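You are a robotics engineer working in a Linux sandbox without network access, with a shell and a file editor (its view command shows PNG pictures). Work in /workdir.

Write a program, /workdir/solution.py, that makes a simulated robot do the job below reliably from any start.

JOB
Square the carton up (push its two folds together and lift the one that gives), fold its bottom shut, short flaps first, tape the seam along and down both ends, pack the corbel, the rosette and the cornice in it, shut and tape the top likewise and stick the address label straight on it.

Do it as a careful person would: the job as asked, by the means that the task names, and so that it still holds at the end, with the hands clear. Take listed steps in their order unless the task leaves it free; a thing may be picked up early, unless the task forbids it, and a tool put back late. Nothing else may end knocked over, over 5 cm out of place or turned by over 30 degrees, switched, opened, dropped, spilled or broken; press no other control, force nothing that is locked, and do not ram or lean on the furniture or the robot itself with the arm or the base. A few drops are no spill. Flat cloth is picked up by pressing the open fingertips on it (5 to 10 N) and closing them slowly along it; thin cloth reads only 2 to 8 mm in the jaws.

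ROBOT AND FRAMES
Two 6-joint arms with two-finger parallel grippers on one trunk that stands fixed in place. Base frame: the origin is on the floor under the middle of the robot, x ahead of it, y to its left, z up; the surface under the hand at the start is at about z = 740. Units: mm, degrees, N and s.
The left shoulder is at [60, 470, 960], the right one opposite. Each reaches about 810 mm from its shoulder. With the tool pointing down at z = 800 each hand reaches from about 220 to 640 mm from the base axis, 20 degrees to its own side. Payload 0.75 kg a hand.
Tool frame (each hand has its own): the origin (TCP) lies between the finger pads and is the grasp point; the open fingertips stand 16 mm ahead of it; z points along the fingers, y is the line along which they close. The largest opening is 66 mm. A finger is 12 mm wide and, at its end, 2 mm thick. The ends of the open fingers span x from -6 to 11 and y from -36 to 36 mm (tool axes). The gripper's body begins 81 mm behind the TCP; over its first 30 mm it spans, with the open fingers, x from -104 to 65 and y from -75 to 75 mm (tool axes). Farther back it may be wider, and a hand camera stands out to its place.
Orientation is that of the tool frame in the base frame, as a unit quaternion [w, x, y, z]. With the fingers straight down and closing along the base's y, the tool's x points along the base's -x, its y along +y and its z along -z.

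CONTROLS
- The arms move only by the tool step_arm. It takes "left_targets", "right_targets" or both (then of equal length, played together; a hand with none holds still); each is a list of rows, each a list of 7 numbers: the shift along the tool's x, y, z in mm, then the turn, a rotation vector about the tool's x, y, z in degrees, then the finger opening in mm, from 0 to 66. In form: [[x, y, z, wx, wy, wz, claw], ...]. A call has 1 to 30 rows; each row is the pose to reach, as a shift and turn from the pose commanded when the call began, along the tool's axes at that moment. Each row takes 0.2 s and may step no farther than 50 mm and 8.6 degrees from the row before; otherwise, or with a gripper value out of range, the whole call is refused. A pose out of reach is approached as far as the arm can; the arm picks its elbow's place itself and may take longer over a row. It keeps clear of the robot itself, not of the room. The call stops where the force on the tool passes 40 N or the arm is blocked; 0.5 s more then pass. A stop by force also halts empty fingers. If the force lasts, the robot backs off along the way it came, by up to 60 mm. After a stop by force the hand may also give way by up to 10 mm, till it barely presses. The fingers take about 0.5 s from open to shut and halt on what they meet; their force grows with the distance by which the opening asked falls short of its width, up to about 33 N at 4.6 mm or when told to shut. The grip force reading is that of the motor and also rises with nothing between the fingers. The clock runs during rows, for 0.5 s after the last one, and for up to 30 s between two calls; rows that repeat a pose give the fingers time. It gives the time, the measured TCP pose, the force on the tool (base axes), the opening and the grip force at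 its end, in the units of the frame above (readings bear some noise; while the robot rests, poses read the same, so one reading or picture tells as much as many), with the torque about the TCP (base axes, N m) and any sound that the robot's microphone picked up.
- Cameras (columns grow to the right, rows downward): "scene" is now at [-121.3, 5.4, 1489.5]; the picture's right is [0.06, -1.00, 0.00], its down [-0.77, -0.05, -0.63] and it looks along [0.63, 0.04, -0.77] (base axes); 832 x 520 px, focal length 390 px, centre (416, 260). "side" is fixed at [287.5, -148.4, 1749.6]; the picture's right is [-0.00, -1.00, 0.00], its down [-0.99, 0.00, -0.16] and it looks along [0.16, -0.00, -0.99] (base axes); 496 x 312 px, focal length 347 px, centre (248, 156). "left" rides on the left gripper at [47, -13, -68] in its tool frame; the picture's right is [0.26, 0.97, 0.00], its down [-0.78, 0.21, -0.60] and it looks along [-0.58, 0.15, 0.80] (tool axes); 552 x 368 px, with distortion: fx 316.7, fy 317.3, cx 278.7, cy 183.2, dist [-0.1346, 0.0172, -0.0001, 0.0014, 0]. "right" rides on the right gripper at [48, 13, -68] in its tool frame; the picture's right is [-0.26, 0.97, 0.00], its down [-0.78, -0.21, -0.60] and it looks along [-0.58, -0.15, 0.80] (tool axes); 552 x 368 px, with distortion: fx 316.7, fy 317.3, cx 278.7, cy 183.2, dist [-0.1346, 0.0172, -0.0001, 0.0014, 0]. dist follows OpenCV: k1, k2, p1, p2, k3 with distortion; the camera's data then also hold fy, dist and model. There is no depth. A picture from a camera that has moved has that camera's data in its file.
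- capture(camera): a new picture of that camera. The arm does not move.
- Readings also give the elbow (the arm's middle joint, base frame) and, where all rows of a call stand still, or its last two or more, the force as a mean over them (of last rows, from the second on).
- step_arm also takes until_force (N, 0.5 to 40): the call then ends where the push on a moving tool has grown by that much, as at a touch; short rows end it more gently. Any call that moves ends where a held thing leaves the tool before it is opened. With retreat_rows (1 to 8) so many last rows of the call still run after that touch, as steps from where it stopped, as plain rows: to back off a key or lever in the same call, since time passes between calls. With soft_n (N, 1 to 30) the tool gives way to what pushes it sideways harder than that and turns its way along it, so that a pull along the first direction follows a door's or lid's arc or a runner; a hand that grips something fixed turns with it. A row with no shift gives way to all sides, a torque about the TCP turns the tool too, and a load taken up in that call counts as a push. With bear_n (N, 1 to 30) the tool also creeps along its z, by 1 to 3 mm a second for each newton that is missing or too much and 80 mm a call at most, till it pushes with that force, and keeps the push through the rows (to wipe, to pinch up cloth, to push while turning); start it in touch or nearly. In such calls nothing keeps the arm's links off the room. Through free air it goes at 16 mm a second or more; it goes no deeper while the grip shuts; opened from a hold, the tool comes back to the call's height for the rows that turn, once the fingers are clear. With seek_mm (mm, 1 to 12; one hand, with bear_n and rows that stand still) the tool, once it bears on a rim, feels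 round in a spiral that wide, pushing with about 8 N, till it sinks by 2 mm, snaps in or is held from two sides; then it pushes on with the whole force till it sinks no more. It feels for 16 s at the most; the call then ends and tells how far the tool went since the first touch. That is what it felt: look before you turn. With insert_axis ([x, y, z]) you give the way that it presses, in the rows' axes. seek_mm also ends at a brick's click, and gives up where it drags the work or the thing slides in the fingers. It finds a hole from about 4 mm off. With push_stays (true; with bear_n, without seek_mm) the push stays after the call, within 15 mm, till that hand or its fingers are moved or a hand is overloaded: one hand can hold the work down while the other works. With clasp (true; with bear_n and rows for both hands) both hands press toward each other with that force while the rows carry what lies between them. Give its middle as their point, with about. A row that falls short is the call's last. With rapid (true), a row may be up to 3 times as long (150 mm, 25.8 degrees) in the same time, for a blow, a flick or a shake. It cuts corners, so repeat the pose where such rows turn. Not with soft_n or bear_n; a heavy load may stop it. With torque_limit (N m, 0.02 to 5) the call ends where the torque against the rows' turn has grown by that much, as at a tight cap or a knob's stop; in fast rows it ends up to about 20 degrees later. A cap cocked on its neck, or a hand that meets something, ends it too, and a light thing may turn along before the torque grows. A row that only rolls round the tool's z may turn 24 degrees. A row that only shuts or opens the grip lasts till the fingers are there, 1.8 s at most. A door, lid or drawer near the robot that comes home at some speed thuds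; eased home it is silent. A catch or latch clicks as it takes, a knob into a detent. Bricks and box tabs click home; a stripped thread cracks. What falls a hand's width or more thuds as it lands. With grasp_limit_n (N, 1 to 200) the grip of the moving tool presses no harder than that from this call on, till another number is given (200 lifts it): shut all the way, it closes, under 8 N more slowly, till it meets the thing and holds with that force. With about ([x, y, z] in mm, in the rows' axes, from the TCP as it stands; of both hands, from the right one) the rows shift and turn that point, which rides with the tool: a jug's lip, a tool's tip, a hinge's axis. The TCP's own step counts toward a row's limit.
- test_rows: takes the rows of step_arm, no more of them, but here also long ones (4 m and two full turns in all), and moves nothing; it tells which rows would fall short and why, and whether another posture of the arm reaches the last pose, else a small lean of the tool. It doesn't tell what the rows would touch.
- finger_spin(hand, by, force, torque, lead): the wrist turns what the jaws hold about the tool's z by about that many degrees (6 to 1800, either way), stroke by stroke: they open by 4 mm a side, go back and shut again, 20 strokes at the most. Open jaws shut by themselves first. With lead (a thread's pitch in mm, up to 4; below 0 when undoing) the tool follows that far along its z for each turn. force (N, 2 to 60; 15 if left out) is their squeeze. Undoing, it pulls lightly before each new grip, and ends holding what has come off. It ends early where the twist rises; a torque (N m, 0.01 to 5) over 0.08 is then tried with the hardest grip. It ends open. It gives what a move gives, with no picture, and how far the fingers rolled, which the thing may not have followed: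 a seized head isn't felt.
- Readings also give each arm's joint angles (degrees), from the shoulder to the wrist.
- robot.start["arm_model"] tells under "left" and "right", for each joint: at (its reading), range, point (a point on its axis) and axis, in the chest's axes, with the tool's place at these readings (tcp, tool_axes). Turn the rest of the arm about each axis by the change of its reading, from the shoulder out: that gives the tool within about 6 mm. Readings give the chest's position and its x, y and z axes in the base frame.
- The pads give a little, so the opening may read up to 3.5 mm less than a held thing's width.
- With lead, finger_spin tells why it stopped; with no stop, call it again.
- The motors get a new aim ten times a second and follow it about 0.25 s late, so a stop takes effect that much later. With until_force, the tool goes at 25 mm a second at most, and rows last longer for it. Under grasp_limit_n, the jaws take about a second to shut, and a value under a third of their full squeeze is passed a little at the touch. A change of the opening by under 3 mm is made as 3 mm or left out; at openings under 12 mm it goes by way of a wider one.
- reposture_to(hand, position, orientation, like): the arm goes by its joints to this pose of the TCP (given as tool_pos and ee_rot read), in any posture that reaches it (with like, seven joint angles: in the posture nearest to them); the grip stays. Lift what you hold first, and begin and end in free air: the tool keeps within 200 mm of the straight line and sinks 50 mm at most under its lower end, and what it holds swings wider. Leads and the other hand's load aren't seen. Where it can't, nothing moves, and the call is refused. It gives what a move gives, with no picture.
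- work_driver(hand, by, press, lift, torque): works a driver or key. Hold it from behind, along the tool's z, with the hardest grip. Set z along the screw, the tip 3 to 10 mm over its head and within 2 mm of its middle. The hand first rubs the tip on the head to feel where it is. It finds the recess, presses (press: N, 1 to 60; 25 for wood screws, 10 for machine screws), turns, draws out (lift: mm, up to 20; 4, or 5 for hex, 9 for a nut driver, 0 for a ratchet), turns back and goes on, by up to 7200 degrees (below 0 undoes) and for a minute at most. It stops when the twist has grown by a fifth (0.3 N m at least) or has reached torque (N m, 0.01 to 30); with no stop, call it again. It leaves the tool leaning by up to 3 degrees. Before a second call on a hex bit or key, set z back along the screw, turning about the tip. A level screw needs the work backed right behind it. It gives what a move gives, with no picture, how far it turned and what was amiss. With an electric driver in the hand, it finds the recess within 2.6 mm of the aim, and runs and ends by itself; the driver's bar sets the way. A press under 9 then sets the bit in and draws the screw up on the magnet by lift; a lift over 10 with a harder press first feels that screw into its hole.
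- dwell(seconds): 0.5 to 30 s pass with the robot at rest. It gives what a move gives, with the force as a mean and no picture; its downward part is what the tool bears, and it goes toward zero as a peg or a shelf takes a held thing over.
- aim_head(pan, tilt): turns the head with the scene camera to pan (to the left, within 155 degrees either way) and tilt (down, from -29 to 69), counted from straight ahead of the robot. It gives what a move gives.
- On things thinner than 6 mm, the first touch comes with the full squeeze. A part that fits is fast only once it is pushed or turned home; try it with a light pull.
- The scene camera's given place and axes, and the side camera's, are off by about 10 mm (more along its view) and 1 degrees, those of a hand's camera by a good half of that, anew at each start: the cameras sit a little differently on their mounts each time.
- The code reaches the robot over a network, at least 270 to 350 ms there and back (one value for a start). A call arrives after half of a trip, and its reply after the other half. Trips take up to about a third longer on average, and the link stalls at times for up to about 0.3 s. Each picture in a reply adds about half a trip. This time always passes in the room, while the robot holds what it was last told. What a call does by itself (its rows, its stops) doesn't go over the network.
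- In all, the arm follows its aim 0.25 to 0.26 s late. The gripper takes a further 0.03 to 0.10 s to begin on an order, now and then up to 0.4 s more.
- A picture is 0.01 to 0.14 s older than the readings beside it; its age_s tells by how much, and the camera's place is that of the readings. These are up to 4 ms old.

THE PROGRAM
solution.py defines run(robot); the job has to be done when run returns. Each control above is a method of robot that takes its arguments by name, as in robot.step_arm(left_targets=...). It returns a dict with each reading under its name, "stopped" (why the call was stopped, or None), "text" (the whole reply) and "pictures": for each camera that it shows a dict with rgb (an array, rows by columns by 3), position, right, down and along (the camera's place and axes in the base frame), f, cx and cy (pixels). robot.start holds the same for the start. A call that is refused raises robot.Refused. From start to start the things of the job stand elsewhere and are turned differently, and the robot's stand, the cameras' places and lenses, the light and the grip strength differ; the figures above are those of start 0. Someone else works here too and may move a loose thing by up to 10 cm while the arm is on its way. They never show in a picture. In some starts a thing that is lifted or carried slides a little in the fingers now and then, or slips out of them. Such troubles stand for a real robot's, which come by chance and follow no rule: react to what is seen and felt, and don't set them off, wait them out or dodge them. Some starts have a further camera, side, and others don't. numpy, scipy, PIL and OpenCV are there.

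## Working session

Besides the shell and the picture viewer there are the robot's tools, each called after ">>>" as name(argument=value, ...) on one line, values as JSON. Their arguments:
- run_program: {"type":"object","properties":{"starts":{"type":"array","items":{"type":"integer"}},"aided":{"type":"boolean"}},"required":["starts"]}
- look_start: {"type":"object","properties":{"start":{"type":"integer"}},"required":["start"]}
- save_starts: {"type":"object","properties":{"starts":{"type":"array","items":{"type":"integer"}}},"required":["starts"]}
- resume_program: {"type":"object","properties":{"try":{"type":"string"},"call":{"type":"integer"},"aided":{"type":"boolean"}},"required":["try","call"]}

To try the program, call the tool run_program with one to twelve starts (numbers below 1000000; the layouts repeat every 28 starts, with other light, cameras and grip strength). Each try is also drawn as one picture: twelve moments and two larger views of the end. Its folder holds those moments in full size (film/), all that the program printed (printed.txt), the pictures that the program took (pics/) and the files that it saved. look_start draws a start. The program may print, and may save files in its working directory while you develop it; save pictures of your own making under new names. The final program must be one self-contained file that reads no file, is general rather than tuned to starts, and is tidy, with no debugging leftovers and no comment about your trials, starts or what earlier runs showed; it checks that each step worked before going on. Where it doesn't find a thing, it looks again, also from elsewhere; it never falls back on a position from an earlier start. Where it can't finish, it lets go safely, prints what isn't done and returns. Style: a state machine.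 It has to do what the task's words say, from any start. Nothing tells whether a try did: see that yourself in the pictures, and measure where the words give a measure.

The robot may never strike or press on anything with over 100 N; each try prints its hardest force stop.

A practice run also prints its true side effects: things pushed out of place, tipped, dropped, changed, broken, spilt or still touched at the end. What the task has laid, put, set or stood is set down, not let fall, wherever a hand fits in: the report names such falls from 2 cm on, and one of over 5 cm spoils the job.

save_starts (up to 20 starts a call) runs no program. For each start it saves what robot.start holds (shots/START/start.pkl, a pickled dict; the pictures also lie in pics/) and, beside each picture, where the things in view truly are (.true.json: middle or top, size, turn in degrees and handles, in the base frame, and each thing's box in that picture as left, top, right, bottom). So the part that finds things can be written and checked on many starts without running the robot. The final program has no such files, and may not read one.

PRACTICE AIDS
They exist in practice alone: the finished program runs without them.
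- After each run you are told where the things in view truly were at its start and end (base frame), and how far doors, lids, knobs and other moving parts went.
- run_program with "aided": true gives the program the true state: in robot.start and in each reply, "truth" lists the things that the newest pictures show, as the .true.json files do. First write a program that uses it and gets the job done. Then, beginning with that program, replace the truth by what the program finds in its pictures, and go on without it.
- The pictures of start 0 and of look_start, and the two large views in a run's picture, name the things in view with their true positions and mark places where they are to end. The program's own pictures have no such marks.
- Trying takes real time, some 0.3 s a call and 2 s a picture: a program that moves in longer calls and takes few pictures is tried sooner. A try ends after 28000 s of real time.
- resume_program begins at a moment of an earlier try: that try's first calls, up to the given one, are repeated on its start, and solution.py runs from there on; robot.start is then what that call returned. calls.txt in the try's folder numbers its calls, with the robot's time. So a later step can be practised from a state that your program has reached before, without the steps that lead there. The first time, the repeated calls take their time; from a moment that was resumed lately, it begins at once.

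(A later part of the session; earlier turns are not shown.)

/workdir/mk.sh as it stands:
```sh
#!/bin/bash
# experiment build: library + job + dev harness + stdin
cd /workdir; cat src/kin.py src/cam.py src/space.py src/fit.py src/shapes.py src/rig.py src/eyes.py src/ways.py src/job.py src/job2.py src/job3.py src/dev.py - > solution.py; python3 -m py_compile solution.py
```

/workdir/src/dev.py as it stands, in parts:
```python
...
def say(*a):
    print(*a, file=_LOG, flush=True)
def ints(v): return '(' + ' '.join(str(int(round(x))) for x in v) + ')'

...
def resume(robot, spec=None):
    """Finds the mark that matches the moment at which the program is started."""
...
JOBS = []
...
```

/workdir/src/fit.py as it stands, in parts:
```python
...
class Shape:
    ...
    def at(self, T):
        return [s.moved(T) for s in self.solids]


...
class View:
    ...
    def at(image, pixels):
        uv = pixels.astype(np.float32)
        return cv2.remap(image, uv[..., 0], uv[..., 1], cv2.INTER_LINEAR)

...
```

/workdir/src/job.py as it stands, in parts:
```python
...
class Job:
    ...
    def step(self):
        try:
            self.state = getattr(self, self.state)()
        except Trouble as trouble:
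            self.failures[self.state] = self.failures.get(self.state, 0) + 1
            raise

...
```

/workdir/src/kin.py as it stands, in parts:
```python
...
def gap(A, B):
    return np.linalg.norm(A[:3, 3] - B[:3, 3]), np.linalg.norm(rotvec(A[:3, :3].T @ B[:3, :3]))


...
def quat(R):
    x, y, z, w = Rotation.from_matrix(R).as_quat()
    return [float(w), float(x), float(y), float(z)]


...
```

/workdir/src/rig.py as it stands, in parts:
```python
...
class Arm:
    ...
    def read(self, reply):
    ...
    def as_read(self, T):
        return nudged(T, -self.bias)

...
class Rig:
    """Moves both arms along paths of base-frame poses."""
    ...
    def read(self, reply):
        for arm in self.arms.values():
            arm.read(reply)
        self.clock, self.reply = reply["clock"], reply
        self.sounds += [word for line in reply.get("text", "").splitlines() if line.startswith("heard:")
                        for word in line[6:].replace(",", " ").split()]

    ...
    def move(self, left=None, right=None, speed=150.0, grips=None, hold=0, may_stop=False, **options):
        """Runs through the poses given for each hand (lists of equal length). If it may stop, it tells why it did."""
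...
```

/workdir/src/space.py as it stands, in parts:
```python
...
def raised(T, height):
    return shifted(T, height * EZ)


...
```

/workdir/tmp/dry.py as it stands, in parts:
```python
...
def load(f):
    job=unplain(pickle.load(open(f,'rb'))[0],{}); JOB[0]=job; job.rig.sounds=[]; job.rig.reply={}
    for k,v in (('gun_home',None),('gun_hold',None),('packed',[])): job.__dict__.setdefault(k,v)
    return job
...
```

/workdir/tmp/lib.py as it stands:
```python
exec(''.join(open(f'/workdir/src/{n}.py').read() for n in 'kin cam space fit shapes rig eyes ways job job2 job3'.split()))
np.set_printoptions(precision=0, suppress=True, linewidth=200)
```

View /workdir/tmp/m1.png

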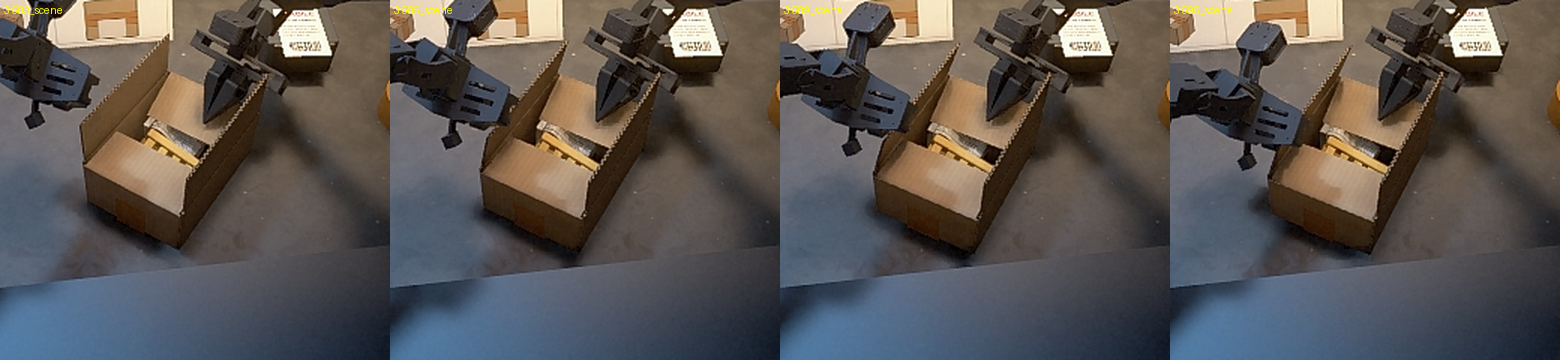

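```bash
cd /workdir; for k in 0 2 3 4 7 22 26; do echo "## $k"; awk '/^== .* fold_bottom/{p=1} /^== .* tape_bottom/{p=0} p' runs/081_start$k/trace.txt | grep -E ":1618|:1620|:1646" | sed -E 's/fold_bottom:[0-9]+ //; s/ c\(.*//; s/fold_//; s/ P\([^)]*\)//; s/ o[0-9]+//' | sed 's/  */ /g' | tr '\n' '|' | cut -c1-420; echo; done; sed -n 1,166p src/kin.py | grep -n -E "LIMIT|RANGE|def " | head -30
```

```text
## 0
240 far_flap:1618 l w(-60 130 95) e(2 0 3) F(2 -1 4) |243 far_flap:1620 l w(-60 105 60) e(0 0 1) F(1 0 5) |271 near_flap:1646 l w(-60 0 15) e(0 0 -1) F(-13 6 -1) |

## 2
247 far_flap:1618 l w(-60 130 95) e(0 -4 4) F(3 1 4) |248 far_flap:1618 settled l w(-60 130 95) e(1 1 1) F(1 -1 5) |251 far_flap:1620 l w(-60 105 60) e(1 -2 4) F(1 0 4) |254 far_flap:1620 settled l w(-60 105 60) e(-1 0 -1) F(2 0 -5) |282 near_flap:1646 l w(-60 0 15) e(-1 -1 0) F(-12 6 -2) |

## 3
231 far_flap:1618 l w(-60 130 95) e(-4 -17 28) F(2 0 3) |232 far_flap:1618 settled l w(-60 130 95) e(-2 1 1) F(-9 2 -1) |235 far_flap:1620 l w(-60 105 60) e(-1 -4 25) F(7 0 3) |239 far_flap:1620 settled l w(-60 105 60) e(2 -1 1) F(11 -3 -1) |267 near_flap:1646 l w(-60 0 15) e(1 -4 21) F(-13 7 -2) |271 near_flap:1646 settled l w(-60 0 15) e(0 1 0) F(-13 7 -1) |

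## 4
223 far_flap:1618 l w(-60 130 95) e(-2 -7 3) F(1 -1 4) |224 far_flap:1618 settled l w(-60 130 95) e(1 1 1) F(3 -1 4) |227 far_flap:1620 l w(-60 105 60) e(0 -3 1) F(1 1 4) |230 far_flap:1620 settled l w(-60 105 60) e(0 1 -1) F(2 0 -5) |258 near_flap:1646 l w(-60 0 15) e(0 -1 4) F(-12 6 -2) |260 near_flap:1646 settled l w(-60 0 15) e(0 2 -1) F(-1 0 4) |

## 7
225 far_flap:1618 l w(-60 130 95) e(1 0 3) F(2 0 4) |228 far_flap:1620 l w(-60 105 60) e(0 0 1) F(2 0 4) |256 near_flap:1646 l w(-60 0 15) e(-2 1 1) F(-13 9 -1) |260 near_flap:1646 settled l w(-60 0 15) e(0 0 -1) F(12 -7 -1) |

## 22
239 far_flap:1618 l w(-60 130 95) e(0 -2 3) F(1 0 4) |242 far_flap:1620 l w(-60 105 60) e(0 -5 3) F(1 0 4) |245 far_flap:1620 settled l w(-60 105 60) e(-1 0 0) F(-8 2 -2) |273 near_flap:1646 l w(-60 0 15) e(-3 -1 -2) F(-13 7 -2) |275 near_flap:1646 settled l w(-60 0 15) e(1 1 -1) F(-13 7 -1) |

## 26
251 far_flap:1618 l w(-60 130 95) e(1 -3 4) F(2 0 4) |252 far_flap:1618 settled l w(-60 130 95) e(0 -2 -1) F(4 1 4) |255 far_flap:1620 l w(-60 105 60) e(0 -4 2) F(2 1 5) |257 far_flap:1620 settled l w(-60 105 60) e(0 0 -1) F(-1 0 3) |285 near_flap:1646 l w(-60 0 15) e(0 -2 2) F(-13 7 -2) |287 near_flap:1646 settled l w(-60 0 15) e(0 -1 1) F(-10 4 0) |

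13:LIMITS = np.array([[-175, 175], [-104, 70], [2, 178], [-175, 175], [-105, 126], [-175, 175]], float)
16:def vec(*a):
20:def unit(v):
24:def turn(axis, degrees):
28:def rotvec(R):
32:def from_rotvec(w):
36:def pose(p, R=None):
44:def inv(T):
48:def apply(T, p):
52:def shifted(T, d):
56:def nudged(T, twist):
61:def blend(A, B, s):
66:def gap(A, B):
70:def wrap(a, period=360.0):
74:def aim(heading=0.0, lean=0.0, roll=0.0):
79:def quat(R):
84:def from_quat(q):
88:def shoulder(hand):
92:def forward(hand, q):
109:def jacobian(hand, q, point=(0.0, 0.0, 0.0)):
114:def inverse(hand, T, near=None):
135:def posture(hand, T):
143:def margin(q):
145:    return -90.0 if q is None else float(min((q - LIMITS[:, 0]).min(), (LIMITS[:, 1] - q).min()))
148:def follow(hand, path, q):
160:def dense(path, step=20.0, twist=6.0):
```

```bash
cd /workdir; cat tmp/dry.py; cat > tmp/g1.py <<'E'
exec(open('/workdir/tmp/dry.py').read())
import glob
for f in sorted(glob.glob('/workdir/runs/081_start3/mark_0*.pkl'))[3:13]:
    j=load(f); print(f[-8:-4], j.state, 'load',j.left.load, 'sag',j.left.give[:,0].round(1),'fr',j.left.give[:,1].round(1),'c',j.left.give[:,3].round(1))
for k in (0,2,4,7,26,22):
    j=load(sorted(glob.glob(f'/workdir/runs/081_start{k}/mark_0*.pkl'))[-1])
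    for a in (j.left,j.right): print(k, a.hand[0],'sag',a.give[:,0].round(1),'fr',a.give[:,1].round(1),'ld',a.give[:,2].round(1),'c',a.give[:,3].round(1))
E
python3 tmp/g1.py
```

```text
"""Kinematic dry run: exec this, then job=load(mark) or job=synth(...); run(job, state, until)."""
import pickle, traceback, sys, os
exec(open('/workdir/tmp/lib.py').read())
_s=open('/workdir/src/dev.py').read(); exec(_s[_s.index('def plain('):_s.index('def mark(')])
def ints(v): return '(' + ' '.join(str(int(round(x))) for x in v) + ')'
def DEV_gun(*a): pass
def DEV(*a,**k): pass
VERB=[1]; WORST={}
def here(): return ' '.join(f'{f.name}:{f.lineno}' for f in traceback.extract_stack() if f.filename=='<string>' and hasattr(Job,f.name) and f.name!='step')
def send(self, rows, options):
    info=[]
    for h,r in rows.items():
        a=self.arms[h]; st=0; q4=999; mg=999
        for T in r:
            a.order(T); st=max(st,stretch(a,T)); q4=min(q4,a.q_want[4]); mg=min(mg,margin(a.q_want))
        a.reading=a.as_read(a.want); a.at=a.want if not(a.push@JOB[0].rim().vector(1,0,0)<-4.9 and a.load==3 and apply(inv(JOB[0].rim().T)@a.want,a.point)[2]>10) else shifted(a.want,JOB[0].rim().vector(-25,0,0)); a.at=raised(a.at,-12) if a.load==3 and a.push[2]<-4 and apply(inv(JOB[0].rim().T)@a.want,a.point)[0]<-112 else a.at; a.at=shifted(a.at,15*EY) if JOB[0].state=='square_up' and h=='right' and a.push[1]>6.5 else a.at; a.q=a.q_want.copy(); a.told=a.reading; a.opening=a.grip if a.grip else (a.opening if a.load else 0)
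        info.append((h,r,st,q4,mg))
    for h,r,st,q4,mg in info:
        a=self.arms[h]; pts=np.vstack([BODY,fingers_at(a.grip),a.cargo])
        o=clearance(np.array([apply(T,pts) for T in (r if len(rows)==1 else r[-1:])]),arm_solids(self.other(h),0.0)).min()
        c=clearance(np.array([apply(T,BODY) for T in r]),JOB[0].eyes.blockers()+[block((JOB[0].ways.edge,1100),(-800,800),(500,TABLE))]).min()
        bad=st>597 or q4<10 or mg<2.5 or o<5 or c<-3
        if VERB[0]>1 or bad and VERB[0]: print('  ','!' if bad else ' ',h[0],len(r),'tip',ints(tip_of(a.want)),f'st{st:.0f} q4 {q4:.0f} m{mg:.0f} other{o:.0f} body{c:.0f}',here())
    self.clock+=0.2*len(r)+0.9; self.sounds+=['rip']; self.reply={'stopped':None,'text':''}
Rig.send=send
def fingers(self,hand,opening,**k):
    a=self.arms[hand]; a.grip=opening; a.opening=opening or (46.5 if JOB[0].state in ('pack','clear_table') else WIDE[0]); return a.opening
WIDE=[24]
Rig.fingers=fingers; Rig.wait=lambda *a:None
def touch(self,hand,T,push,reach=12): self.arms[hand].push=np.asarray(push,float); self.move(**{hand:T}); return True
Rig.touch=touch
Eyes.glance=lambda self,s:None; Eyes.spot=lambda *a,**k:True
JOB=[None]
Rig.settle=lambda *a,**k:None
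def load(f):
    job=unplain(pickle.load(open(f,'rb'))[0],{}); JOB[0]=job; job.rig.sounds=[]; job.rig.reply={}
    for k,v in (('gun_home',None),('gun_hold',None),('packed',[])): job.__dict__.setdefault(k,v)
    return job
def run(job,until=None,most=30):
    for _ in range(most):
        if job.state in (None,until) or not hasattr(job,job.state): break
        t=job.rig.clock; s=job.state
        try: job.state=getattr(job,job.state)()
        except Trouble as e: print('TROUBLE',e,[f'{f.name}:{f.lineno}' for f in traceback.extract_tb(e.__traceback__)[1:]]); return False
        if VERB[0]>1: print('==',s,f'{job.rig.clock-t:.0f}s')
    return True
0080 clear_table load 0.0 sag [0. 2. 1. 2. 2. 0.] fr [0. 1. 0. 0. 0. 0.] c [ 0. -1. -0. -0. -0.  0.]
0081 lay_out load 0.0 sag [0. 2. 1. 2. 2. 0.] fr [0. 1. 0. 0. 0. 0.] c [ 0. -1. -0. -0. -0.  0.]
0096 lay_out load 0.0 sag [0. 3. 1. 2. 2. 0.] fr [0. 1. 0. 0. 0. 0.] c [ 0. -1. -0.  0.  0. -0.]
0102 square_up load 0.0 sag [0. 3. 1. 2. 2. 0.] fr [0. 1. 0. 0. 0. 0.] c [ 0.  0. -2.  0.  1.  1.]
0149 wedge load 0.0 sag [0. 3. 1. 3. 2. 0.] fr [0. 1. 0. 0. 0. 0.] c [-1.  1. -1. -2.  1.  2.]
0170 stand_up load 0.0 sag [0. 3. 0. 3. 3. 0.] fr [0. 1. 0. 0. 0. 0.] c [-2.  0. -0. -1.  0.  1.]
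0190 crease_first load 0.0 sag [0. 3. 0. 3. 3. 0.] fr [0. 1. 0. 0. 0. 0.] c [-2.  0. -0. -1.  0.  1.]
0210 crease_second load 0.0 sag [0. 3. 0. 3. 3. 0.] fr [0. 1. 0. 0. 0. 0.] c [-2.  1. -1. -1.  1.  1.]
0229 fold_bottom load 0.0 sag [0. 3. 0. 3. 3. 0.] fr [0. 1. 0. 0. 0. 0.] c [-2.  1. -0. -1.  1.  0.]
0280 tape_bottom load 0.0 sag [0. 3. 0. 3. 3. 0.] fr [0. 1. 0. 0. 0. 0.] c [-0. -1. -0.  0. -0. -0.]
0 l sag [0. 2. 1. 2. 1. 0.] fr [0. 1. 0. 0. 0. 0.] ld [ 0.  1. -1. -0. -0.  0.] c [-0. -1.  0.  1. -0. -0.]
0 r sag [0. 2. 1. 2. 1. 0.] fr [0. 1. 1. 0. 0. 0.] ld [ 0.  0. -0.  1.  0.  0.] c [ 0. -1. -0.  0.  0.  0.]
2 l sag [0. 2. 1. 2. 1. 0.] fr [0. 1. 0. 0. 0. 0.] ld [ 0.  1. -0.  0.  0.  0.] c [-1.  1.  0. -0. -0. -0.]
2 r sag [0. 2. 1. 2. 1. 0.] fr [0. 0. 0. 0. 0. 0.] ld [ 0.  0. -2. -0. -0.  0.] c [ 0. -1.  0.  0. -0.  0.]
4 l sag [0. 2. 1. 3. 2. 0.] fr [0. 1. 0. 0. 0. 0.] ld [ 0.  1. -1. -0.  0.  0.] c [ 0. -1. -1. -0.  0. -0.]
4 r sag [0. 2. 1. 2. 2. 0.] fr [0. 1. 0. 0. 0. 0.] ld [ 0.  1. -0. -0.  0.  0.] c [-0. -0.  0.  0. -0. -0.]
7 l sag [0. 2. 1. 3. 2. 0.] fr [0. 1. 0. 0. 0. 0.] ld [ 0.  1. -1. -0.  0.  0.] c [-1. -0.  0. -0.  0. -0.]
7 r sag [0. 3. 1. 2. 2. 0.] fr [0. 1. 0. 0. 0. 0.] ld [ 0.  2. -1. -0. -0.  0.] c [ 2. -0. -0.  0. -0.  0.]
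26 l sag [0. 2. 1. 2. 2. 0.] fr [0. 1. 0. 0. 0. 0.] ld [ 0.  1. -0. -0.  0.  0.] c [-0. -1. -0.  0. -0.  0.]
26 r sag [0. 2. 1. 2. 2. 0.] fr [0. 0. 0. 0. 0. 0.] ld [ 0.  1. -1.  0.  0.  0.] c [-0. -1.  0.  1. -0. -0.]
22 l sag [0. 2. 1. 2. 2. 0.] fr [0. 1. 0. 0. 0. 0.] ld [ 0.  1.  0. -1.  0.  0.] c [-1. -0.  1. -0.  0. -0.]
22 r sag [0. 1. 1. 2. 2. 0.] fr [0. 0. 0. 0. 0. 0.] ld [ 0.  0. -1.  0. -0.  0.] c [ 1. -0. -0.  0.  0. -0.]
```

```bash
cd /workdir; awk '$1+0>=82 && $1+0<=200' runs/081_start3/trace.txt | grep " l w" | grep -v settled | sed -E 's/ c\(.*//; s/ P\(0 0 0\)//; s/ r w.*//' | sed 's/  */ /g' | cut -c1-110 | head -40
```

```text
82 lay_out:1421 rest:1220 l w(330 400 1030) e(-3 4 2) F(6 -1 3) o66 
85 lay_out:1435 l w(405 -128 767) e(6 -3 4) F(-8 14 5) o66 
94 lay_out:1436 l w(434 0 754) e(0 0 0) F(-7 3 18) o30
95 lay_out:1437 l w(434 0 814) e(8 24 -27) F(3 -4 -5) o30
97 lay_out:1421 rest:1220 l w(330 400 1030) e(6 5 -2) F(8 -2 2) o66 
103 square_up:1448 sight:1290 l w(438 82 800) e(2 24 -18) F(2 -2 3) o66 
111 square_up:1451 l w(436 57 754) e(9 23 -9) F(-13 12 13) o0
116 square_up:1453 l w(436 57 743) e(2 2 1) P(0 0 -2) F(-3 6 16) o0 
117 square_up:1453 l w(436 57 740) e(2 2 4) P(0 0 -2) F(-14 12 23) o0 
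118 square_up:1453 l w(436 57 744) e(2 2 0) P(0 0 -2) F(-8 6 16) o0 
123 square_up:1456 l w(436 53 744) e(6 7 0) P(0 -4 -3) F(-6 9 15) o0
125 square_up:1463 l w(436 53 744) e(8 8 0) P(-1 -6 -3) F(-2 10 14) o0
127 square_up:1463 l w(436 53 744) e(8 8 0) P(-1 -6 -3) F(-2 10 13) o0
129 square_up:1463 l w(436 53 744) e(8 7 0) P(-1 -6 -2) F(1 8 11) o0
131 square_up:1463 l w(436 53 744) e(8 7 0) P(-1 -7 -2) F(-5 13 10) o0
133 square_up:1463 l w(436 53 744) e(8 7 0) P(-1 -10 -1) F(-2 13 6) o0
135 square_up:1463 l w(436 53 744) e(3 0 0) P(-1 -13 0) F(-6 15 6) o0
137 square_up:1474 l w(436 53 744) e(7 4 0) P(0 -5 -2) F(0 5 10) o0
139 square_up:1474 l w(436 53 744) e(7 4 0) P(0 -5 -2) F(-5 7 12) o0
141 square_up:1474 l w(436 53 744) e(7 4 0) P(0 -4 -2) F(-5 7 12) o0
143 square_up:1474 l w(436 53 744) e(7 4 0) P(0 -4 -2) F(-4 8 9) o0
145 square_up:1476 l w(436 53 744) e(7 4 0) F(4 -2 5) o0
147 square_up:1479 l w(440 103 854) e(2 7 -6) F(9 -6 -4) o0 
151 wedge:1493 l w(346 106 877) e(3 13 -10) F(-1 -2 3) o0 
156 wedge:1494 l w(344 86 827) e(-4 12 -7) F(-2 6 5) o0 
162 wedge:1496 l w(389 2 827) e(-6 7 -14) F(-6 12 7) o0 
164 wedge:1497 l w(346 106 887) e(0 4 -7) F(2 -8 -7) o0 
167 wedge:1502 rest:1220 l w(330 400 1030) e(2 -6 1) F(-6 1 -5) o66 
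192 crease_first:1600 crease:1583 l w(-184 -25 57) e(-1 -6 -11) F(1 0 4) o66 
194 crease_first:1600 crease:1584 l w(-167 -25 37) e(-2 -2 -7) F(-9 -1 -2) o66 
197 crease_first:1600 crease:1588 l w(-109 -25 22) e(-4 -2 -8) P(2 0 -2) F(-14 -1 0) o65
198 crease_first:1600 crease:1588 l w(-93 -25 -10) e(-4 0 -4) P(0 0 -2) F(1 1 9) o66
199 crease_first:1600 crease:1590 l w(-96 -25 -35) e(-1 -2 -2) P(0 0 -2) F(4 0 9) o66
200 crease_first:1600 crease:1591 op16.8 l w(-96 -25 -35) e(-4 -3 -7) P(0 0 -2) F(4 1 6) o17 
```

```bash
cd /workdir; for k in 8 14 1; do echo "## $k"; grep -E "carton (ok|NO)|touch|STOP|^==" runs/081_start$k/log.txt | awk '/^== .* square_up/{p=1} p' | sed -E 's/ tw\([^)]*\)//; s/ bias \([^)]*\)//; s/ t\[[^]]*\]//' | sed 's/  */ /g' | cut -c1-130 | head -9;  grep -E "lay_out:1437|square_up:14(56|63|74|76|79)|wedge" runs/081_start$k/trace.txt | grep -v settled | sed -E 's/ t\[[^]]*\]//; s/square_up:14//; s/ o[0-9]+//g; s/ t(90|0|180)//' | sed 's/  */ /g' | cut -c1-185; done
```

```text
## 8
== 94 t204 square_up
 98 l carton ok q0.75 n47 at(437 -134 740) h1 err(6 -10 0) 0
 103 r carton ok q0.67 n139 at(434 -133 740) h1 err(4 -9 0) -0
 touch 111 left True at-T (0 1 3) tip (432 59 746) F (-8 8 16)
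 touch 114 right True at-T (-3 1 -1) tip (434 -326 745) F (-12 -6 16)
 STOP 115 ['stopped in row 5 (right hand): the force on the tool passed its limit at 40 N (the readings are'] square_up:1456
 137 s carton NO q0.30 n70 at(444 -43 816) h-89 err(13 81 70) 1 c(430 -49 742) y-90.0 t0 L=2 b[0? -0 0? 0] 
88 lay_out:1437 l w(437 0 816) e(7 18 -18) P(0 0 0) F(1 -2 -5) r w(433 -231 816) e(-10 11 -10) P(0 0 0) F(-1 0 -5) 
116 56 STOP l w(437 58 746) e(0 0 0) P(0 -4 -3) F(3 -4 -2) r w(439 -319 746) e(0 0 0) P(0 4 -1) F(2 0 0) c(431 -43 742) y-90.0 L=2 b[0 0 0 0?] 
118 63 l w(437 58 746) e(-1 0 0) P(0 -6 -3) F(6 -4 -3) r w(439 -317 744) e(-1 2 2) P(0 6 0) F(-4 -2 4) c(431 -43 742) y-90.0 L=2 b[0 0 0? 0] 
120 63 l w(437 58 746) e(-1 0 0) P(0 -6 -3) F(4 -2 -4) r w(439 -316 770) e(0 2 5) P(0 6 0) F(8 0 -7) c(430 -45 742) y-90.0 L=2 b[0 -0 0 0?] 
122 63 l w(437 58 746) e(-6 -3 0) P(0 -6 -2) F(2 -1 -3) r w(439 -313 796) e(-2 1 4) P(0 6 -1) F(7 0 -6) c(430 -47 742) y-90.0 L=2 b[0 -0 0 0?] 
124 63 l w(437 58 746) e(-7 -6 1) P(0 -7 -2) F(-2 2 -1) r w(439 -308 822) e(-2 3 3) P(0 7 -1) F(0 0 -7) c(430 -49 742) y-90.0 L=2 b[0 -0 0 0?] 
126 74 l w(437 58 746) e(-6 -4 1) P(0 -5 -2) F(2 -2 -2) r w(438 -275 848) e(0 -3 3) P(0 5 -2) F(0 0 -6) c(430 -49 742) y-90.0 L=2 b[0 -0 0 0?] 
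128 74 l w(437 58 746) e(-5 -4 1) P(0 -5 -2) F(5 -4 -3) r w(438 -244 872) e(0 -3 2) P(0 5 -2) F(0 -1 -6) c(430 -49 742) y-90.0 L=2 b[0 -0? 0 0?] 
130 74 l w(437 58 746) e(-5 -3 1) P(0 -4 -2) F(1 -2 -2) r w(437 -207 887) e(0 -3 1) P(0 4 -3) F(-1 -1 -3) c(430 -49 742) y-90.0 L=2 b[0 -0? 0 0?] 
132 74 l w(437 58 746) e(-4 -2 1) P(0 -4 -2) F(2 -2 -1) r w(436 -176 892) e(2 -4 1) P(0 4 -3) F(-7 -4 2) c(430 -49 742) y-90.0 L=2 b[0 -0? 0 0?] 
134 76 l w(437 58 746) e(5 7 1) P(0 0 0) F(4 -2 -3) r w(436 -176 892) e(-1 -10 -19) P(0 3 -12) F(1 0 2) c(430 -49 742) y-90.0 L=2 b[0 -0? 0? 0] 
136 79 l w(435 108 856) e(-6 -13 12) P(0 0 0) F(8 -6 -5) c(430 -49 742) y-90.0 L=2 b[0? -0 0? 0] 
## 14
== 104 t239 square_up
 108 l carton ok q0.70 n40 at(442 -114 740) h-2 err(10 -2 0) 0
 112 r carton ok q0.63 n134 at(440 -113 740) h-2 err(9 -1 0) -0
 touch 120 left True at-T (-2 1 2) tip (445 80 745) F (-12 10 15)
 touch 124 right True at-T (2 0 -2) tip (435 -306 744) F (-10 -4 15)
 STOP 125 ['stopped in row 6 (right hand): the force on the tool passed its limit at 40 N (the readings are'] square_up:1456
 147 s carton NO q0.22 n45 at(451 -21 817) h-92 err(20 88 70) 0 c(434 -34 742) y-92.0 t0 L=2 b[0? 0 0? 0] 
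97 lay_out:1437 l w(448 25 814) e(1 18 -24) P(0 0 0) F(1 0 -7) r w(439 -212 815) e(-10 12 -11) P(0 0 0) F(0 1 -6) 
126 56 STOP l w(445 80 745) e(0 0 0) P(0 -4 -3) F(-4 5 4) r w(439 -300 745) e(0 0 0) P(0 4 -1) F(0 0 0) c(434 -34 742) y-92.0 L=2 b[0 0 0 0?] 
128 63 l w(445 80 745) e(-4 -5 1) P(0 -6 -3) F(4 -1 -1) r w(439 -298 743) e(0 1 3) P(0 6 0) F(-5 -1 3) c(434 -33 742) y-92.0 L=2 b[0 0 0 0?] 
130 63 l w(445 80 745) e(-4 -5 1) P(0 -6 -3) F(0 1 -1) r w(439 -297 770) e(-2 1 2) P(0 6 0) F(7 1 -7) c(434 -33 742) y-93.0 L=2 b[0 0 0 0?] 
132 63 l w(445 80 745) e(-3 -5 1) P(0 -6 -2) F(-1 1 -1) r w(440 -295 796) e(-4 0 1) P(0 6 -1) F(5 0 -6) c(434 -33 742) y-93.0 L=2 b[0 0 0 0?] 
134 63 l w(445 80 745) e(-4 -6 1) P(0 -7 -2) F(-2 2 -2) r w(440 -290 822) e(-1 2 2) P(0 7 -1) F(1 2 -7) c(434 -34 742) y-92.0 L=2 b[0 0 0 0?] 
136 74 l w(445 80 745) e(-1 -4 2) P(0 -5 -2) F(2 -1 0) r w(441 -256 847) e(1 -3 0) P(0 5 -2) F(0 0 -6) c(434 -34 742) y-92.0 L=2 b[0 0? 0 0?] 
138 74 l w(445 80 745) e(-1 -4 2) P(0 -5 -2) F(1 0 0) r w(442 -225 871) e(0 -4 -3) P(0 5 -2) F(1 0 -7) c(434 -34 742) y-92.0 L=2 b[0 0? 0 0?] 
140 74 l w(445 80 745) e(0 -4 3) P(0 -4 -2) F(3 -3 -2) r w(443 -189 886) e(2 -6 -2) P(0 4 -3) F(-3 -2 -2) c(434 -34 742) y-92.0 L=2 b[0 0? 0 0?] 
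142 74 l w(445 80 745) e(0 -4 2) P(0 -4 -2) F(2 -2 0) r w(444 -158 891) e(3 -5 1) P(0 4 -3) F(-8 -4 2) c(434 -34 742) y-92.0 L=2 b[0 0? 0 0?] 
144 76 l w(445 80 745) e(8 8 1) P(0 0 0) F(4 -3 -2) r w(444 -158 891) e(0 -12 -19) P(0 3 -12) F(2 0 4) c(434 -34 742) y-92.0 L=2 b[0 0? 0 0?] 
146 79 l w(447 130 855) e(1 -10 12) P(0 0 0) F(8 -5 -5) c(434 -34 742) y-92.0 L=2 b[0? 0 0? 0] 
## 1
== 121 t261 square_up
 125 l carton ok q0.70 n43 at(460 -128 741) h1 err(12 -5 1) -1
 130 r carton ok q0.65 n141 at(456 -122 742) h1 err(9 1 2) -1
 touch 137 left True at-T (-1 0 2) tip (454 65 746) F (-8 9 14)
 touch 141 right True at-T (-2 -1 -2) tip (459 -316 747) F (-10 -5 20)
 160 s carton ok q0.64 n143 at(467 -47 817) h-89 err(4 1 -1) -2 c(462 -40 742) y-87.0 t0 L=84 b[0 0 0? 0] 
== 161 t322 wedge
 STOP 172 ['stopped in row 15 (left hand): the force on the tool passed its limit at 40 N (the readings are'] wedge:1496
102 lay_out:1437 l w(458 -5 815) e(-9 9 -25) P(0 0 0) F(1 -1 -6) r w(461 -241 818) e(-16 18 -7) P(0 0 0) F(2 1 -7) 
115 lay_out:1437 l w(448 18 814) e(-8 1 -7) P(0 0 0) F(1 -2 -5) r w(446 -232 818) e(-8 9 1) P(0 0 0) F(-1 0 -6) 
143 56 l w(455 61 746) e(-1 4 0) P(0 -4 -3) F(-8 12 14) r w(460 -299 747) e(0 -16 1) P(0 4 -1) F(-14 -18 23) c(445 -48 742) y-88.0 L=2 b[0 0 0 0?] 
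145 63 l w(455 61 746) e(-1 0 0) P(0 -6 -3) F(-7 12 10) r w(460 -313 745) e(0 -1 2) P(0 6 0) F(-6 -11 15) c(445 -48 742) y-88.0 L=2 b[0 0 0 0?] 
147 63 l w(455 61 746) e(0 -2 0) P(0 -6 -3) F(0 5 6) r w(460 -312 772) e(-1 4 -1) P(0 6 0) F(9 -4 -8) c(446 -50 748) y-88.0 t4 L=2 b[0 0 0? 0] 
149 74 l w(455 61 746) e(7 5 0) P(0 -5 -2) F(-4 12 9) r w(459 -271 849) e(4 -15 -3) P(0 5 -2) F(-1 -10 -4) c(455 -38 770) y-89.0 t16 L=2 b[0 0 0 0?] 
151 74 l w(455 61 746) e(11 9 0) P(0 -5 -2) F(-3 11 7) r w(458 -240 873) e(-4 2 -5) P(0 5 -2) F(0 -2 -5) c(461 -39 744) y-88.0 t1 L=53 b[0 0 0 0] 
153 74 l w(455 61 746) e(11 9 0) P(0 -4 -2) F(-2 10 8) r w(457 -204 888) e(-3 1 -4) P(0 4 -3) F(0 -4 -3) c(462 -40 742) y-88.0 L=70 b[0 0 0 0] 
155 74 l w(455 61 746) e(11 9 0) P(0 -4 -2) F(2 9 8) r w(456 -173 893) e(-3 6 0) P(0 4 -3) F(-9 -7 8) c(462 -40 743) y-87.0 t1 L=85 b[0 0 0 0] 
157 76 l w(455 61 746) e(12 9 0) P(0 0 0) F(2 4 4) r w(456 -173 893) e(-2 6 0) P(0 3 -12) F(-6 -6 28) c(462 -40 743) y-87.0 t1 L=85 b[0 0 0 0] 
159 79 l w(453 111 856) e(-5 0 -3) P(0 0 0) F(8 -6 -4) c(462 -40 742) y-87.0 L=84 b[0 0 0? 0] 
== 161 wedge
163 wedge:1493 l w(365 103 877) e(-4 2 -1) P(0 0 0) F(0 -1 3) 
166 wedge:1494 l w(365 83 827) e(-2 5 -4) P(0 0 0) F(-2 5 5) c(463 -39 742) y-87.0 L=84 b[0 0 0 0] 
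```

```bash
cd /workdir; for k in 0 2 3 4 7 22 26; do echo "## $k"; grep -E "square_up:14(56|63|74|76|79)" runs/081_start$k/trace.txt | grep -v settled | sed -E 's/ t\[[^]]*\]//; s/ b\[[^]]*\]//; s/square_up:14//; s/ o[0-9]+//g; s/ l w\([^)]*\)/ l/; s/ P\([^)]*\)//g; s/w\([0-9]+ /w(/; s/ y-?[0-9.]+//' | sed 's/  */ /g' | awk '$2==56||$2==63||($2==74&&n++<1)||$2==79' | cut -c4-120; done
```

```text
## 0
 56 l e(6 9 0) F(-6 8 14) r w(-301 745) e(1 2 1) F(-8 -5 4) c(441 -34 742) t0 L=2 
 63 l e(7 9 0) F(-1 7 12) r w(-296 744) e(4 -2 2) F(-7 -10 4) c(442 -34 742) t0 L=2 
 63 l e(7 9 0) F(0 8 11) r w(-295 770) e(0 -1 -2) F(6 -6 -8) c(441 -34 748) t3 L=2 
 63 l e(8 8 0) F(-3 9 11) r w(-293 796) e(0 -1 -2) F(7 -6 -5) c(441 -34 756) t8 L=2 
 63 l e(8 8 0) F(0 7 9) r w(-288 821) e(0 0 -1) F(-2 -8 -4) c(441 -32 764) t12 L=2 
 63 l e(8 8 0) F(-5 13 6) r w(-288 821) e(1 0 1) F(4 -10 -3) c(442 -32 763) t12 L=4 
 63 STOP l e(0 0 0) F(0 2 3) r w(-281 824) e(0 0 0) F(2 -2 0) c(441 -37 747) t3 L=26 
 74 l e(1 1 0) F(-5 8 3) r w(-254 848) e(1 -4 3) F(0 -4 -4) c(436 -42 742) t0 L=48 
 79 l e(-7 -14 16) F(7 -6 -5) c(437 -43 742) t0 L=89 
## 2
 56 l e(5 4 0) F(-9 12 12) r w(-292 746) e(6 -6 0) F(-7 -10 6) c(438 -48 742) t0 L=2 
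 63 l e(6 4 0) F(-11 14 10) r w(-296 744) e(5 -2 2) F(-8 -9 5) c(439 -48 742) t0 L=2 
 63 l e(7 4 0) F(-3 10 9) r w(-295 770) e(3 -3 -1) F(5 -6 -6) c(440 -49 749) t3 L=2 
 63 l e(7 4 0) F(-6 12 9) r w(-293 795) e(3 -3 -2) F(7 -7 -6) c(440 -48 756) t7 L=2 
 63 l e(7 4 0) F(-7 12 6) r w(-288 820) e(3 -4 -2) F(0 -7 -5) c(440 -46 764) t12 L=2 
 63 l e(8 4 0) F(-5 13 4) r w(-288 820) e(3 -2 0) F(-1 -11 -4) c(440 -48 756) t7 L=13 
 63 l e(2 -2 1) F(-2 15 1) r w(-288 820) e(2 8 4) F(0 -10 -1) c(437 -55 742) t0 L=35 
 74 l e(5 0 0) F(2 3 5) r w(-254 848) e(5 -4 0) F(-3 -7 -1) c(438 -53 742) t0 L=47 
 79 l e(0 0 -2) F(8 -5 -6) c(434 -55 742) t0 L=92 
## 3
 56 l e(6 7 0) F(-6 9 15) r w(-311 746) e(3 -2 0) F(-4 -7 6) c(426 -46 742) t0 L=2 
 63 l e(8 8 0) F(-2 10 14) r w(-311 744) e(2 -1 2) F(-6 -8 6) c(427 -46 742) t0 L=2 
 63 l e(8 8 0) F(-2 10 13) r w(-310 770) e(3 0 1) F(6 -8 -9) c(427 -45 749) t4 L=2 
 63 l e(8 7 0) F(1 8 11) r w(-307 796) e(2 0 0) F(5 -7 -5) c(427 -45 756) t8 L=2 
 63 l e(8 7 0) F(-5 13 10) r w(-303 822) e(0 1 -1) F(0 -7 -6) c(427 -44 763) t12 L=2 
 63 l e(8 7 0) F(-2 13 6) r w(-303 822) e(0 1 1) F(-1 -10 -4) c(427 -45 760) t10 L=6 
 63 l e(3 0 0) F(-6 15 6) r w(-303 822) e(-2 9 3) F(-1 -8 0) c(423 -53 742) t0 L=33 
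 74 l e(7 4 0) F(0 5 10) r w(-269 848) e(3 -4 0) F(-3 -9 0) c(426 -50 742) t0 L=44 
 79 l e(2 7 -6) F(9 -6 -4) c(429 -52 742) t0 L=89 
## 4
 56 l e(6 4 0) F(-5 10 11) r w(-295 746) e(1 -3 1) F(-5 -9 6) c(426 -36 742) t0 L=2 
 63 l e(6 4 0) F(-6 13 11) r w(-295 744) e(1 -2 2) F(-6 -11 6) c(426 -36 742) t0 L=2 
 63 l e(7 4 0) F(-3 10 8) r w(-294 770) e(-1 -2 0) F(3 -7 -6) c(426 -36 749) t4 L=2 
 63 l e(7 4 0) F(-8 14 8) r w(-292 796) e(0 -1 -1) F(6 -6 -6) c(426 -35 756) t8 L=2 
 63 l e(7 4 0) F(-8 14 8) r w(-287 822) e(-2 -1 -1) F(-1 -9 -6) c(426 -34 764) t12 L=2 
 63 l e(7 4 0) F(-7 15 4) r w(-287 822) e(-2 -1 -1) F(0 -12 -3) c(426 -35 760) t10 L=7 
 63 l e(3 -3 2) F(-3 14 2) r w(-287 822) e(-3 8 4) F(2 -11 1) c(422 -44 742) t1 L=34 
 74 l e(6 1 0) F(0 4 6) r w(-253 848) e(-1 -2 1) F(-3 -8 0) c(425 -39 742) t0 L=46 
 79 l e(2 3 -6) F(8 -6 -5) c(427 -41 742) t0 L=89 
## 7
 56 l e(3 4 0) F(-7 12 11) r w(-295 746) e(6 -3 1) F(-6 -10 10) c(429 -36 742) t0 L=2 
 63 l e(7 4 0) F(-3 12 10) r w(-296 744) e(5 -2 2) F(-8 -10 6) c(432 -36 742) t0 L=2 
 63 l e(7 4 0) F(-6 12 9) r w(-295 770) e(-1 -1 -1) F(6 -6 -8) c(432 -36 749) t3 L=2 
 63 l e(7 4 0) F(-3 11 6) r w(-293 796) e(-1 -1 -3) F(2 -7 -6) c(433 -35 755) t7 L=2 
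 63 l e(7 4 0) F(1 8 4) r w(-288 822) e(3 0 -1) F(2 -8 -5) c(435 -34 764) t12 L=2 
 63 l e(7 4 0) F(-2 14 5) r w(-288 822) e(4 1 1) F(-1 -10 -3) c(435 -35 761) t10 L=7 
 63 l e(1 -5 2) F(-1 13 2) r w(-288 822) e(2 7 3) F(-2 -10 0) c(430 -45 742) t0 L=34 
 74 l e(4 -1 0) F(-3 7 8) r w(-255 848) e(5 -3 0) F(-4 -9 1) c(433 -41 742) t0 L=46 
 79 l e(-1 2 -2) F(6 -5 -6) c(433 -43 742) t0 L=90 
## 22
 56 l e(3 3 0) F(-6 10 11) r w(-307 744) e(7 -1 0) F(-3 -7 4) c(432 -42 742) t0 L=2 
 63 l e(4 3 0) F(-4 11 11) r w(-305 742) e(6 -2 2) F(-8 -9 3) c(433 -42 742) t0 L=2 
 63 l e(4 3 0) F(-7 12 10) r w(-304 768) e(1 -2 -4) F(8 -7 -7) c(432 -42 748) t3 L=2 
 63 l e(4 3 0) F(-4 9 7) r w(-302 794) e(0 -2 -4) F(6 -7 -6) c(432 -42 755) t7 L=2 
 63 l e(5 2 0) F(1 9 6) r w(-297 819) e(2 -3 -4) F(0 -9 -5) c(433 -41 763) t11 L=2 
 63 l e(5 2 1) F(-4 13 5) r w(-297 819) e(2 -1 -2) F(1 -10 -4) c(433 -43 754) t7 L=14 
 63 l e(0 -3 1) F(-6 16 2) r w(-297 819) e(-1 8 1) F(-1 -9 -1) c(432 -48 742) t0 L=33 
 74 l e(1 -1 0) F(1 4 6) r w(-263 847) e(3 -4 -1) F(-2 -8 0) c(434 -46 742) t0 L=46 
 79 l e(0 -1 0) F(9 -7 -5) c(437 -49 742) t0 L=92 
## 26
 56 l e(6 4 0) F(-7 11 10) r w(-309 746) e(5 -4 1) F(-6 -8 7) c(439 -45 742) t0 L=2 
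 63 l e(7 4 0) F(-5 13 11) r w(-311 745) e(3 -2 2) F(-8 -8 5) c(440 -45 742) t0 L=2 
 63 l e(7 4 0) F(-4 11 8) r w(-310 771) e(0 -2 -4) F(8 -8 -7) c(439 -45 747) t3 L=2 
 63 l e(7 3 0) F(-6 12 9) r w(-308 796) e(-1 -3 -4) F(6 -6 -6) c(439 -45 755) t7 L=2 
 63 l e(7 3 0) F(-8 12 6) r w(-303 822) e(-1 -2 -4) F(0 -8 -5) c(439 -44 762) t11 L=2 
 63 l e(8 1 1) F(2 10 1) r w(-303 822) e(0 -2 -2) F(3 -11 -2) c(439 -47 754) t7 L=14 
 63 l e(2 -4 2) F(-1 12 1) r w(-303 822) e(-1 7 2) F(2 -10 0) c(436 -53 742) t0 L=33 
 74 l e(4 -1 0) F(0 5 6) r w(-269 849) e(3 -6 0) F(-1 -9 0) c(438 -51 742) t0 L=45 
 79 l e(1 0 -2) F(9 -5 -4) c(441 -52 742) t0 L=91 
```

```bash
cd /workdir; grep "^==" runs/081_start8/log.txt | tr '\n' ' '; ./mk.sh <<'E'
def run(robot):
    job = resume(robot, '081_start8'); JOBS[:] = [job]; rig = job.rig
    _b = Rig.bear
    def bear(self, paths, force):
        _b(self, paths, force); say(self.reply['text'][:900])
        for a in self.arms.values(): say('want', ints(a.want[:3,3]))
    Rig.bear = bear
    job.step()
    for h, a in rig.arms.items():
        say(h, 'before', ints(a.reading[:3,3]), 'told', ints(a.told[:3,3]), 'want', ints(a.as_read(a.want)[:3,3]), rig.clock)
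        q = np.insert(a.q, 2, 0.0)
        rig.read(rig.robot.reposture_to(hand=h, position=a.told[:3,3].tolist(), orientation=list(map(float, quat(a.told[:3,:3]))), like=q.tolist()))
        say(h, 'after', ints(a.reading[:3,3]), gap(a.at, a.want), rig.clock, rig.reply['text'][:300])
        rig.move(**{h: raised(a.want, 40)}); say(h, 'moved', ints(a.at[:3,3]-a.want[:3,3]), gap(a.at, a.want))
        rig.move(**{h: raised(a.want, -30)}); say(h, 'moved', ints(a.at[:3,3]-a.want[:3,3]), gap(a.at, a.want))
E
```

```text
== 13 t38 clear_table == 31 t71 clear_table == 49 t105 clear_table == 74 t152 clear_table == 75 t153 lay_out == 89 t190 lay_out == 94 t204 square_up 
```

>>> resume_program(try="runs/081_start8", call=75, aided=true)

```text
start 8: the program ran to its end; ended at 197 s after 20 calls; force stops 0; side effects: cast corbel is still touched; cast rosette is still touched; cast cornice is still touched; picture: runs/082_start8/film.png
truly, at the start (base frame, mm): carton middle [446.0, -159.0, 742.0], turned -80.0 degrees; corbel middle [387.0, 52.0, 765.0], turned 120.0 degrees; carton inside top [404.0, -166.0, 818.0], turned -80.0 degrees; rosette middle [588.0, 13.0, 751.0], turned -171.0 degrees; cornice middle [494.0, 118.0, 757.0], turned -78.0 degrees; address label middle [667.0, -334.0, 815.0], turned -96.0 degrees; carton front bottom flap middle [361.0, -174.0, 742.0], turned to 0.0 degrees (shut 90.0, open 0.0); carton left bottom flap middle [360.0, -143.0, 748.0], turned to 0.0 degrees (shut 90.0, open 0.0); carton back bottom flap middle [386.0, -321.0, 751.0], turned to 0.0 degrees (shut 90.0, open 0.0); carton left wall middle [441.0, -129.0, 748.0], turned to 2.0 degrees (shut 90.0, open 0.0); carton back wall middle [471.0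, -307.0, 751.0], turned to 178.0 degrees (shut 90.0, open 0.0); carton left top flap middle [522.0, -115.0, 748.0], turned to 0.0 degrees (shut 90.0, open 0.0); carton front top flap middle [531.0, -144.0, 742.0], turned to 0.0 degrees (shut 90.0, open 0.0); carton back top flap middle [556.0, -292.0, 751.0], turned to 0.0 degrees (shut 90.0, open 0.0); brass wing nut middle [420.0, 228.0, 750.0], turned -90.0 degrees; cheek block middle [410.0, 298.0, 760.0], turned -90.0 degrees
truly, at the end (base frame, mm): carton middle [429.0, -44.0, 742.0], turned -90.0 degrees; corbel middle [2.0, -114.0, 858.0], turned 92.0 degrees; carton inside top [387.0, -43.0, 818.0], turned -90.0 degrees; rosette middle [64.0, 11.0, 844.0], turned -66.0 degrees; cornice middle [1.0, 130.0, 850.0], turned -89.0 degrees; address label middle [667.0, -334.0, 815.0], turned -96.0 degrees; carton left wall middle [430.0, -13.0, 748.0], turned to 2.0 degrees (shut 90.0, open 0.0); carton back wall middle [429.0, -193.0, 751.0], turned to 178.0 degrees (shut 90.0, open 0.0); carton left top flap middle [512.0, -14.0, 748.0], turned to 0.0 degrees (shut 90.0, open 0.0); carton back bottom flap middle [342.0, -193.0, 751.0], turned to 0.0 degrees (shut 90.0, open 0.0); carton left bottom flap middle [347.0, -13.0, 748.0], turned to 0.0 degrees (shut 90.0, open 0.0); carton back top flap middle [515.0, -194.0, 751.0], turned to 0.0 degrees (shut 90.0, open 0.0); carton front top flap middle [516.0, -44.0, 742.0], turned to 0.1 degrees (shut 90.0, open 0.0); carton front bottom flap middle [343.0, -43.0, 742.0], turned to 0.1 degrees (shut 90.0, open 0.0); brass wing nut middle [420.0, 228.0, 750.0], turned -90.0 degrees; brass wing nut middle [490.0, 228.0, 750.0], turned -90.0 degrees
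truly, parts that move: carton front bottom flap turns from 90 (shut) to 0 (open) degrees: 0 at the start, 0 to 0.1 on the way, 0.1 at the end; carton left bottom flap turns from 90 (shut) to 0 (open) degrees: 0 at the start, 0 to 0 on the way, 0 at the end; carton back bottom flap turns from 90 (shut) to 0 (open) degrees: 0 at the start, 0 to 0 on the way, 0 at the end; carton left wall turns from 90 (shut) to 0 (open) degrees: 2 at the start, 2 to 2 on the way, 2 at the end; carton back wall turns from 90 (shut) to 0 (open) degrees: 178 at the start, 178 to 178 on the way, 178 at the end; carton left top flap turns from 90 (shut) to 0 (open) degrees: 0 at the start, 0 to 0 on the way, 0 at the end; carton front top flap turns from 90 (shut) to 0 (open) degrees: 0 at the start, 0 to 0.1 on the way, 0.1 at the end; carton back top flap turns from 90 (shut) to 0 (open) degrees: 0 at the start, 0 to 0 on the way, 0 at the end
```

```bash
cd /workdir; grep -v -E "^(left|right)_|^chest|^head" runs/082_start8/log.txt | cut -c1-420 | tail -32; tail -3 runs/082_start8/printed.txt
```

```text
resumed /workdir/runs/081_start8/mark_0075.pkl
  78 s carton ok q0.88 n177 at(465 -244 740) h10 tw(-1 0 0 0 0 0) err(6 -12 0) -0
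  78 s gun ok q0.73 n61 at(659 -573 769) h-4 tw(0 0 1 0 0 0) err(6 -10 0) -0
  78 s label ok q0.84 n48 at(669 -344 815) h-96 tw(0 0 0 0 0 0) err(2 -10 0) -0
clock: 188.9
left joints allow a turn about the tool's z of: [170.0, -170.0]
right joints allow a turn about the tool's z of: [170.0, -180.0]
want (437 6 771)
want (431 -232 772)
left before (439 21 810) told (438 5 842) want (436 9 827) 190.2
left after (432 13 814) (np.float64(13.935924798878608), np.float64(1.7649312101231815)) 191.2 clock: 191.2
left moved (-2 1 -12) (np.float64(12.349493916756282), np.float64(1.408076246672407))
left moved (-2 1 -11) (np.float64(11.566762727747069), np.float64(1.1556570425788186))
right before (417 -208 823) told (430 -217 837) want (428 -221 830) 193.7
right after (426 -220 823) (np.float64(7.294518489934682), np.float64(0.7763371263692609)) 194.8 clock: 194.8
right moved (-4 0 -10) (np.float64(11.240106761058811), np.float64(1.0802992421846447))
right moved (-5 1 -8) (np.float64(9.7667804316468), np.float64(1.1681376553787692))
```

```bash
cd /workdir; sed -n 5,60p runs/082_start8/log.txt | cut -c1-150 | grep -v -E "_ee_rot|_moment|_opening|grasp_force|elbow|chest|joints allow" | head -40; tail -9 runs/082_start8/calls.txt
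```

```text
clock: 188.9
left_tool_pos: [435.9, 9.3, 766.9]
left_ft_force: [6.7, -11.1, 9.7]
left_joint angles: [50.9, 53.0, 0.0, 63.2, -0.6, 49.3, -1.4]
right_tool_pos: [428.4, -221.1, 769.9]
right_ft_force: [-3.4, -8.5, 8.7]
right_joint angles: [34.8, 30.2, 0.0, 108.1, -3.5, 29.4, 3.7]
head pan, tilt: [-8.1, 53.0]
want (437 6 771)
want (431 -232 772)
left before (439 21 810) told (438 5 842) want (436 9 827) 190.2
left after (432 13 814) (np.float64(13.935924798878608), np.float64(1.7649312101231815)) 191.2 clock: 191.2
left_tool_pos: [432.3, 12.8, 813.9]
left_ft_force: [3.0, -3.9, -4.7]
left_joint angles: [51.0, 48.6, 0.0, 61.9, -0.5, 56.8, -1.5]
right_t
left moved (-2 1 -12) (np.float64(12.349493916756282), np.float64(1.408076246672407))
left moved (-2 1 -11) (np.float64(11.566762727747069), np.float64(1.1556570425788186))
right before (417 -208 823) told (430 -217 837) want (428 -221 830) 193.7
right after (426 -220 823) (np.float64(7.294518489934682), np.float64(0.7763371263692609)) 194.8 clock: 194.8
left_tool_pos: [433.6, 10.7, 824.9]
left_ft_force: [0.2, 0.0, 3.5]
left_joint angles: [51.0, 47.8, 0.0, 61.2, -0.5, 57.6, -1.6]
right_tool
right moved (-4 0 -10) (np.float64(11.240106761058811), np.float64(1.0802992421846447))
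right moved (-5 1 -8) (np.float64(9.7667804316468), np.float64(1.1681376553787692))
87 185.1 s step_arm
88 188.9 s step_arm
89 190.2 s step_arm
90 191.2 s reposture_to
91 192.5 s step_arm
92 193.7 s step_arm
93 194.8 s reposture_to
94 196.1 s step_arm
95 197.1 s step_arm
```

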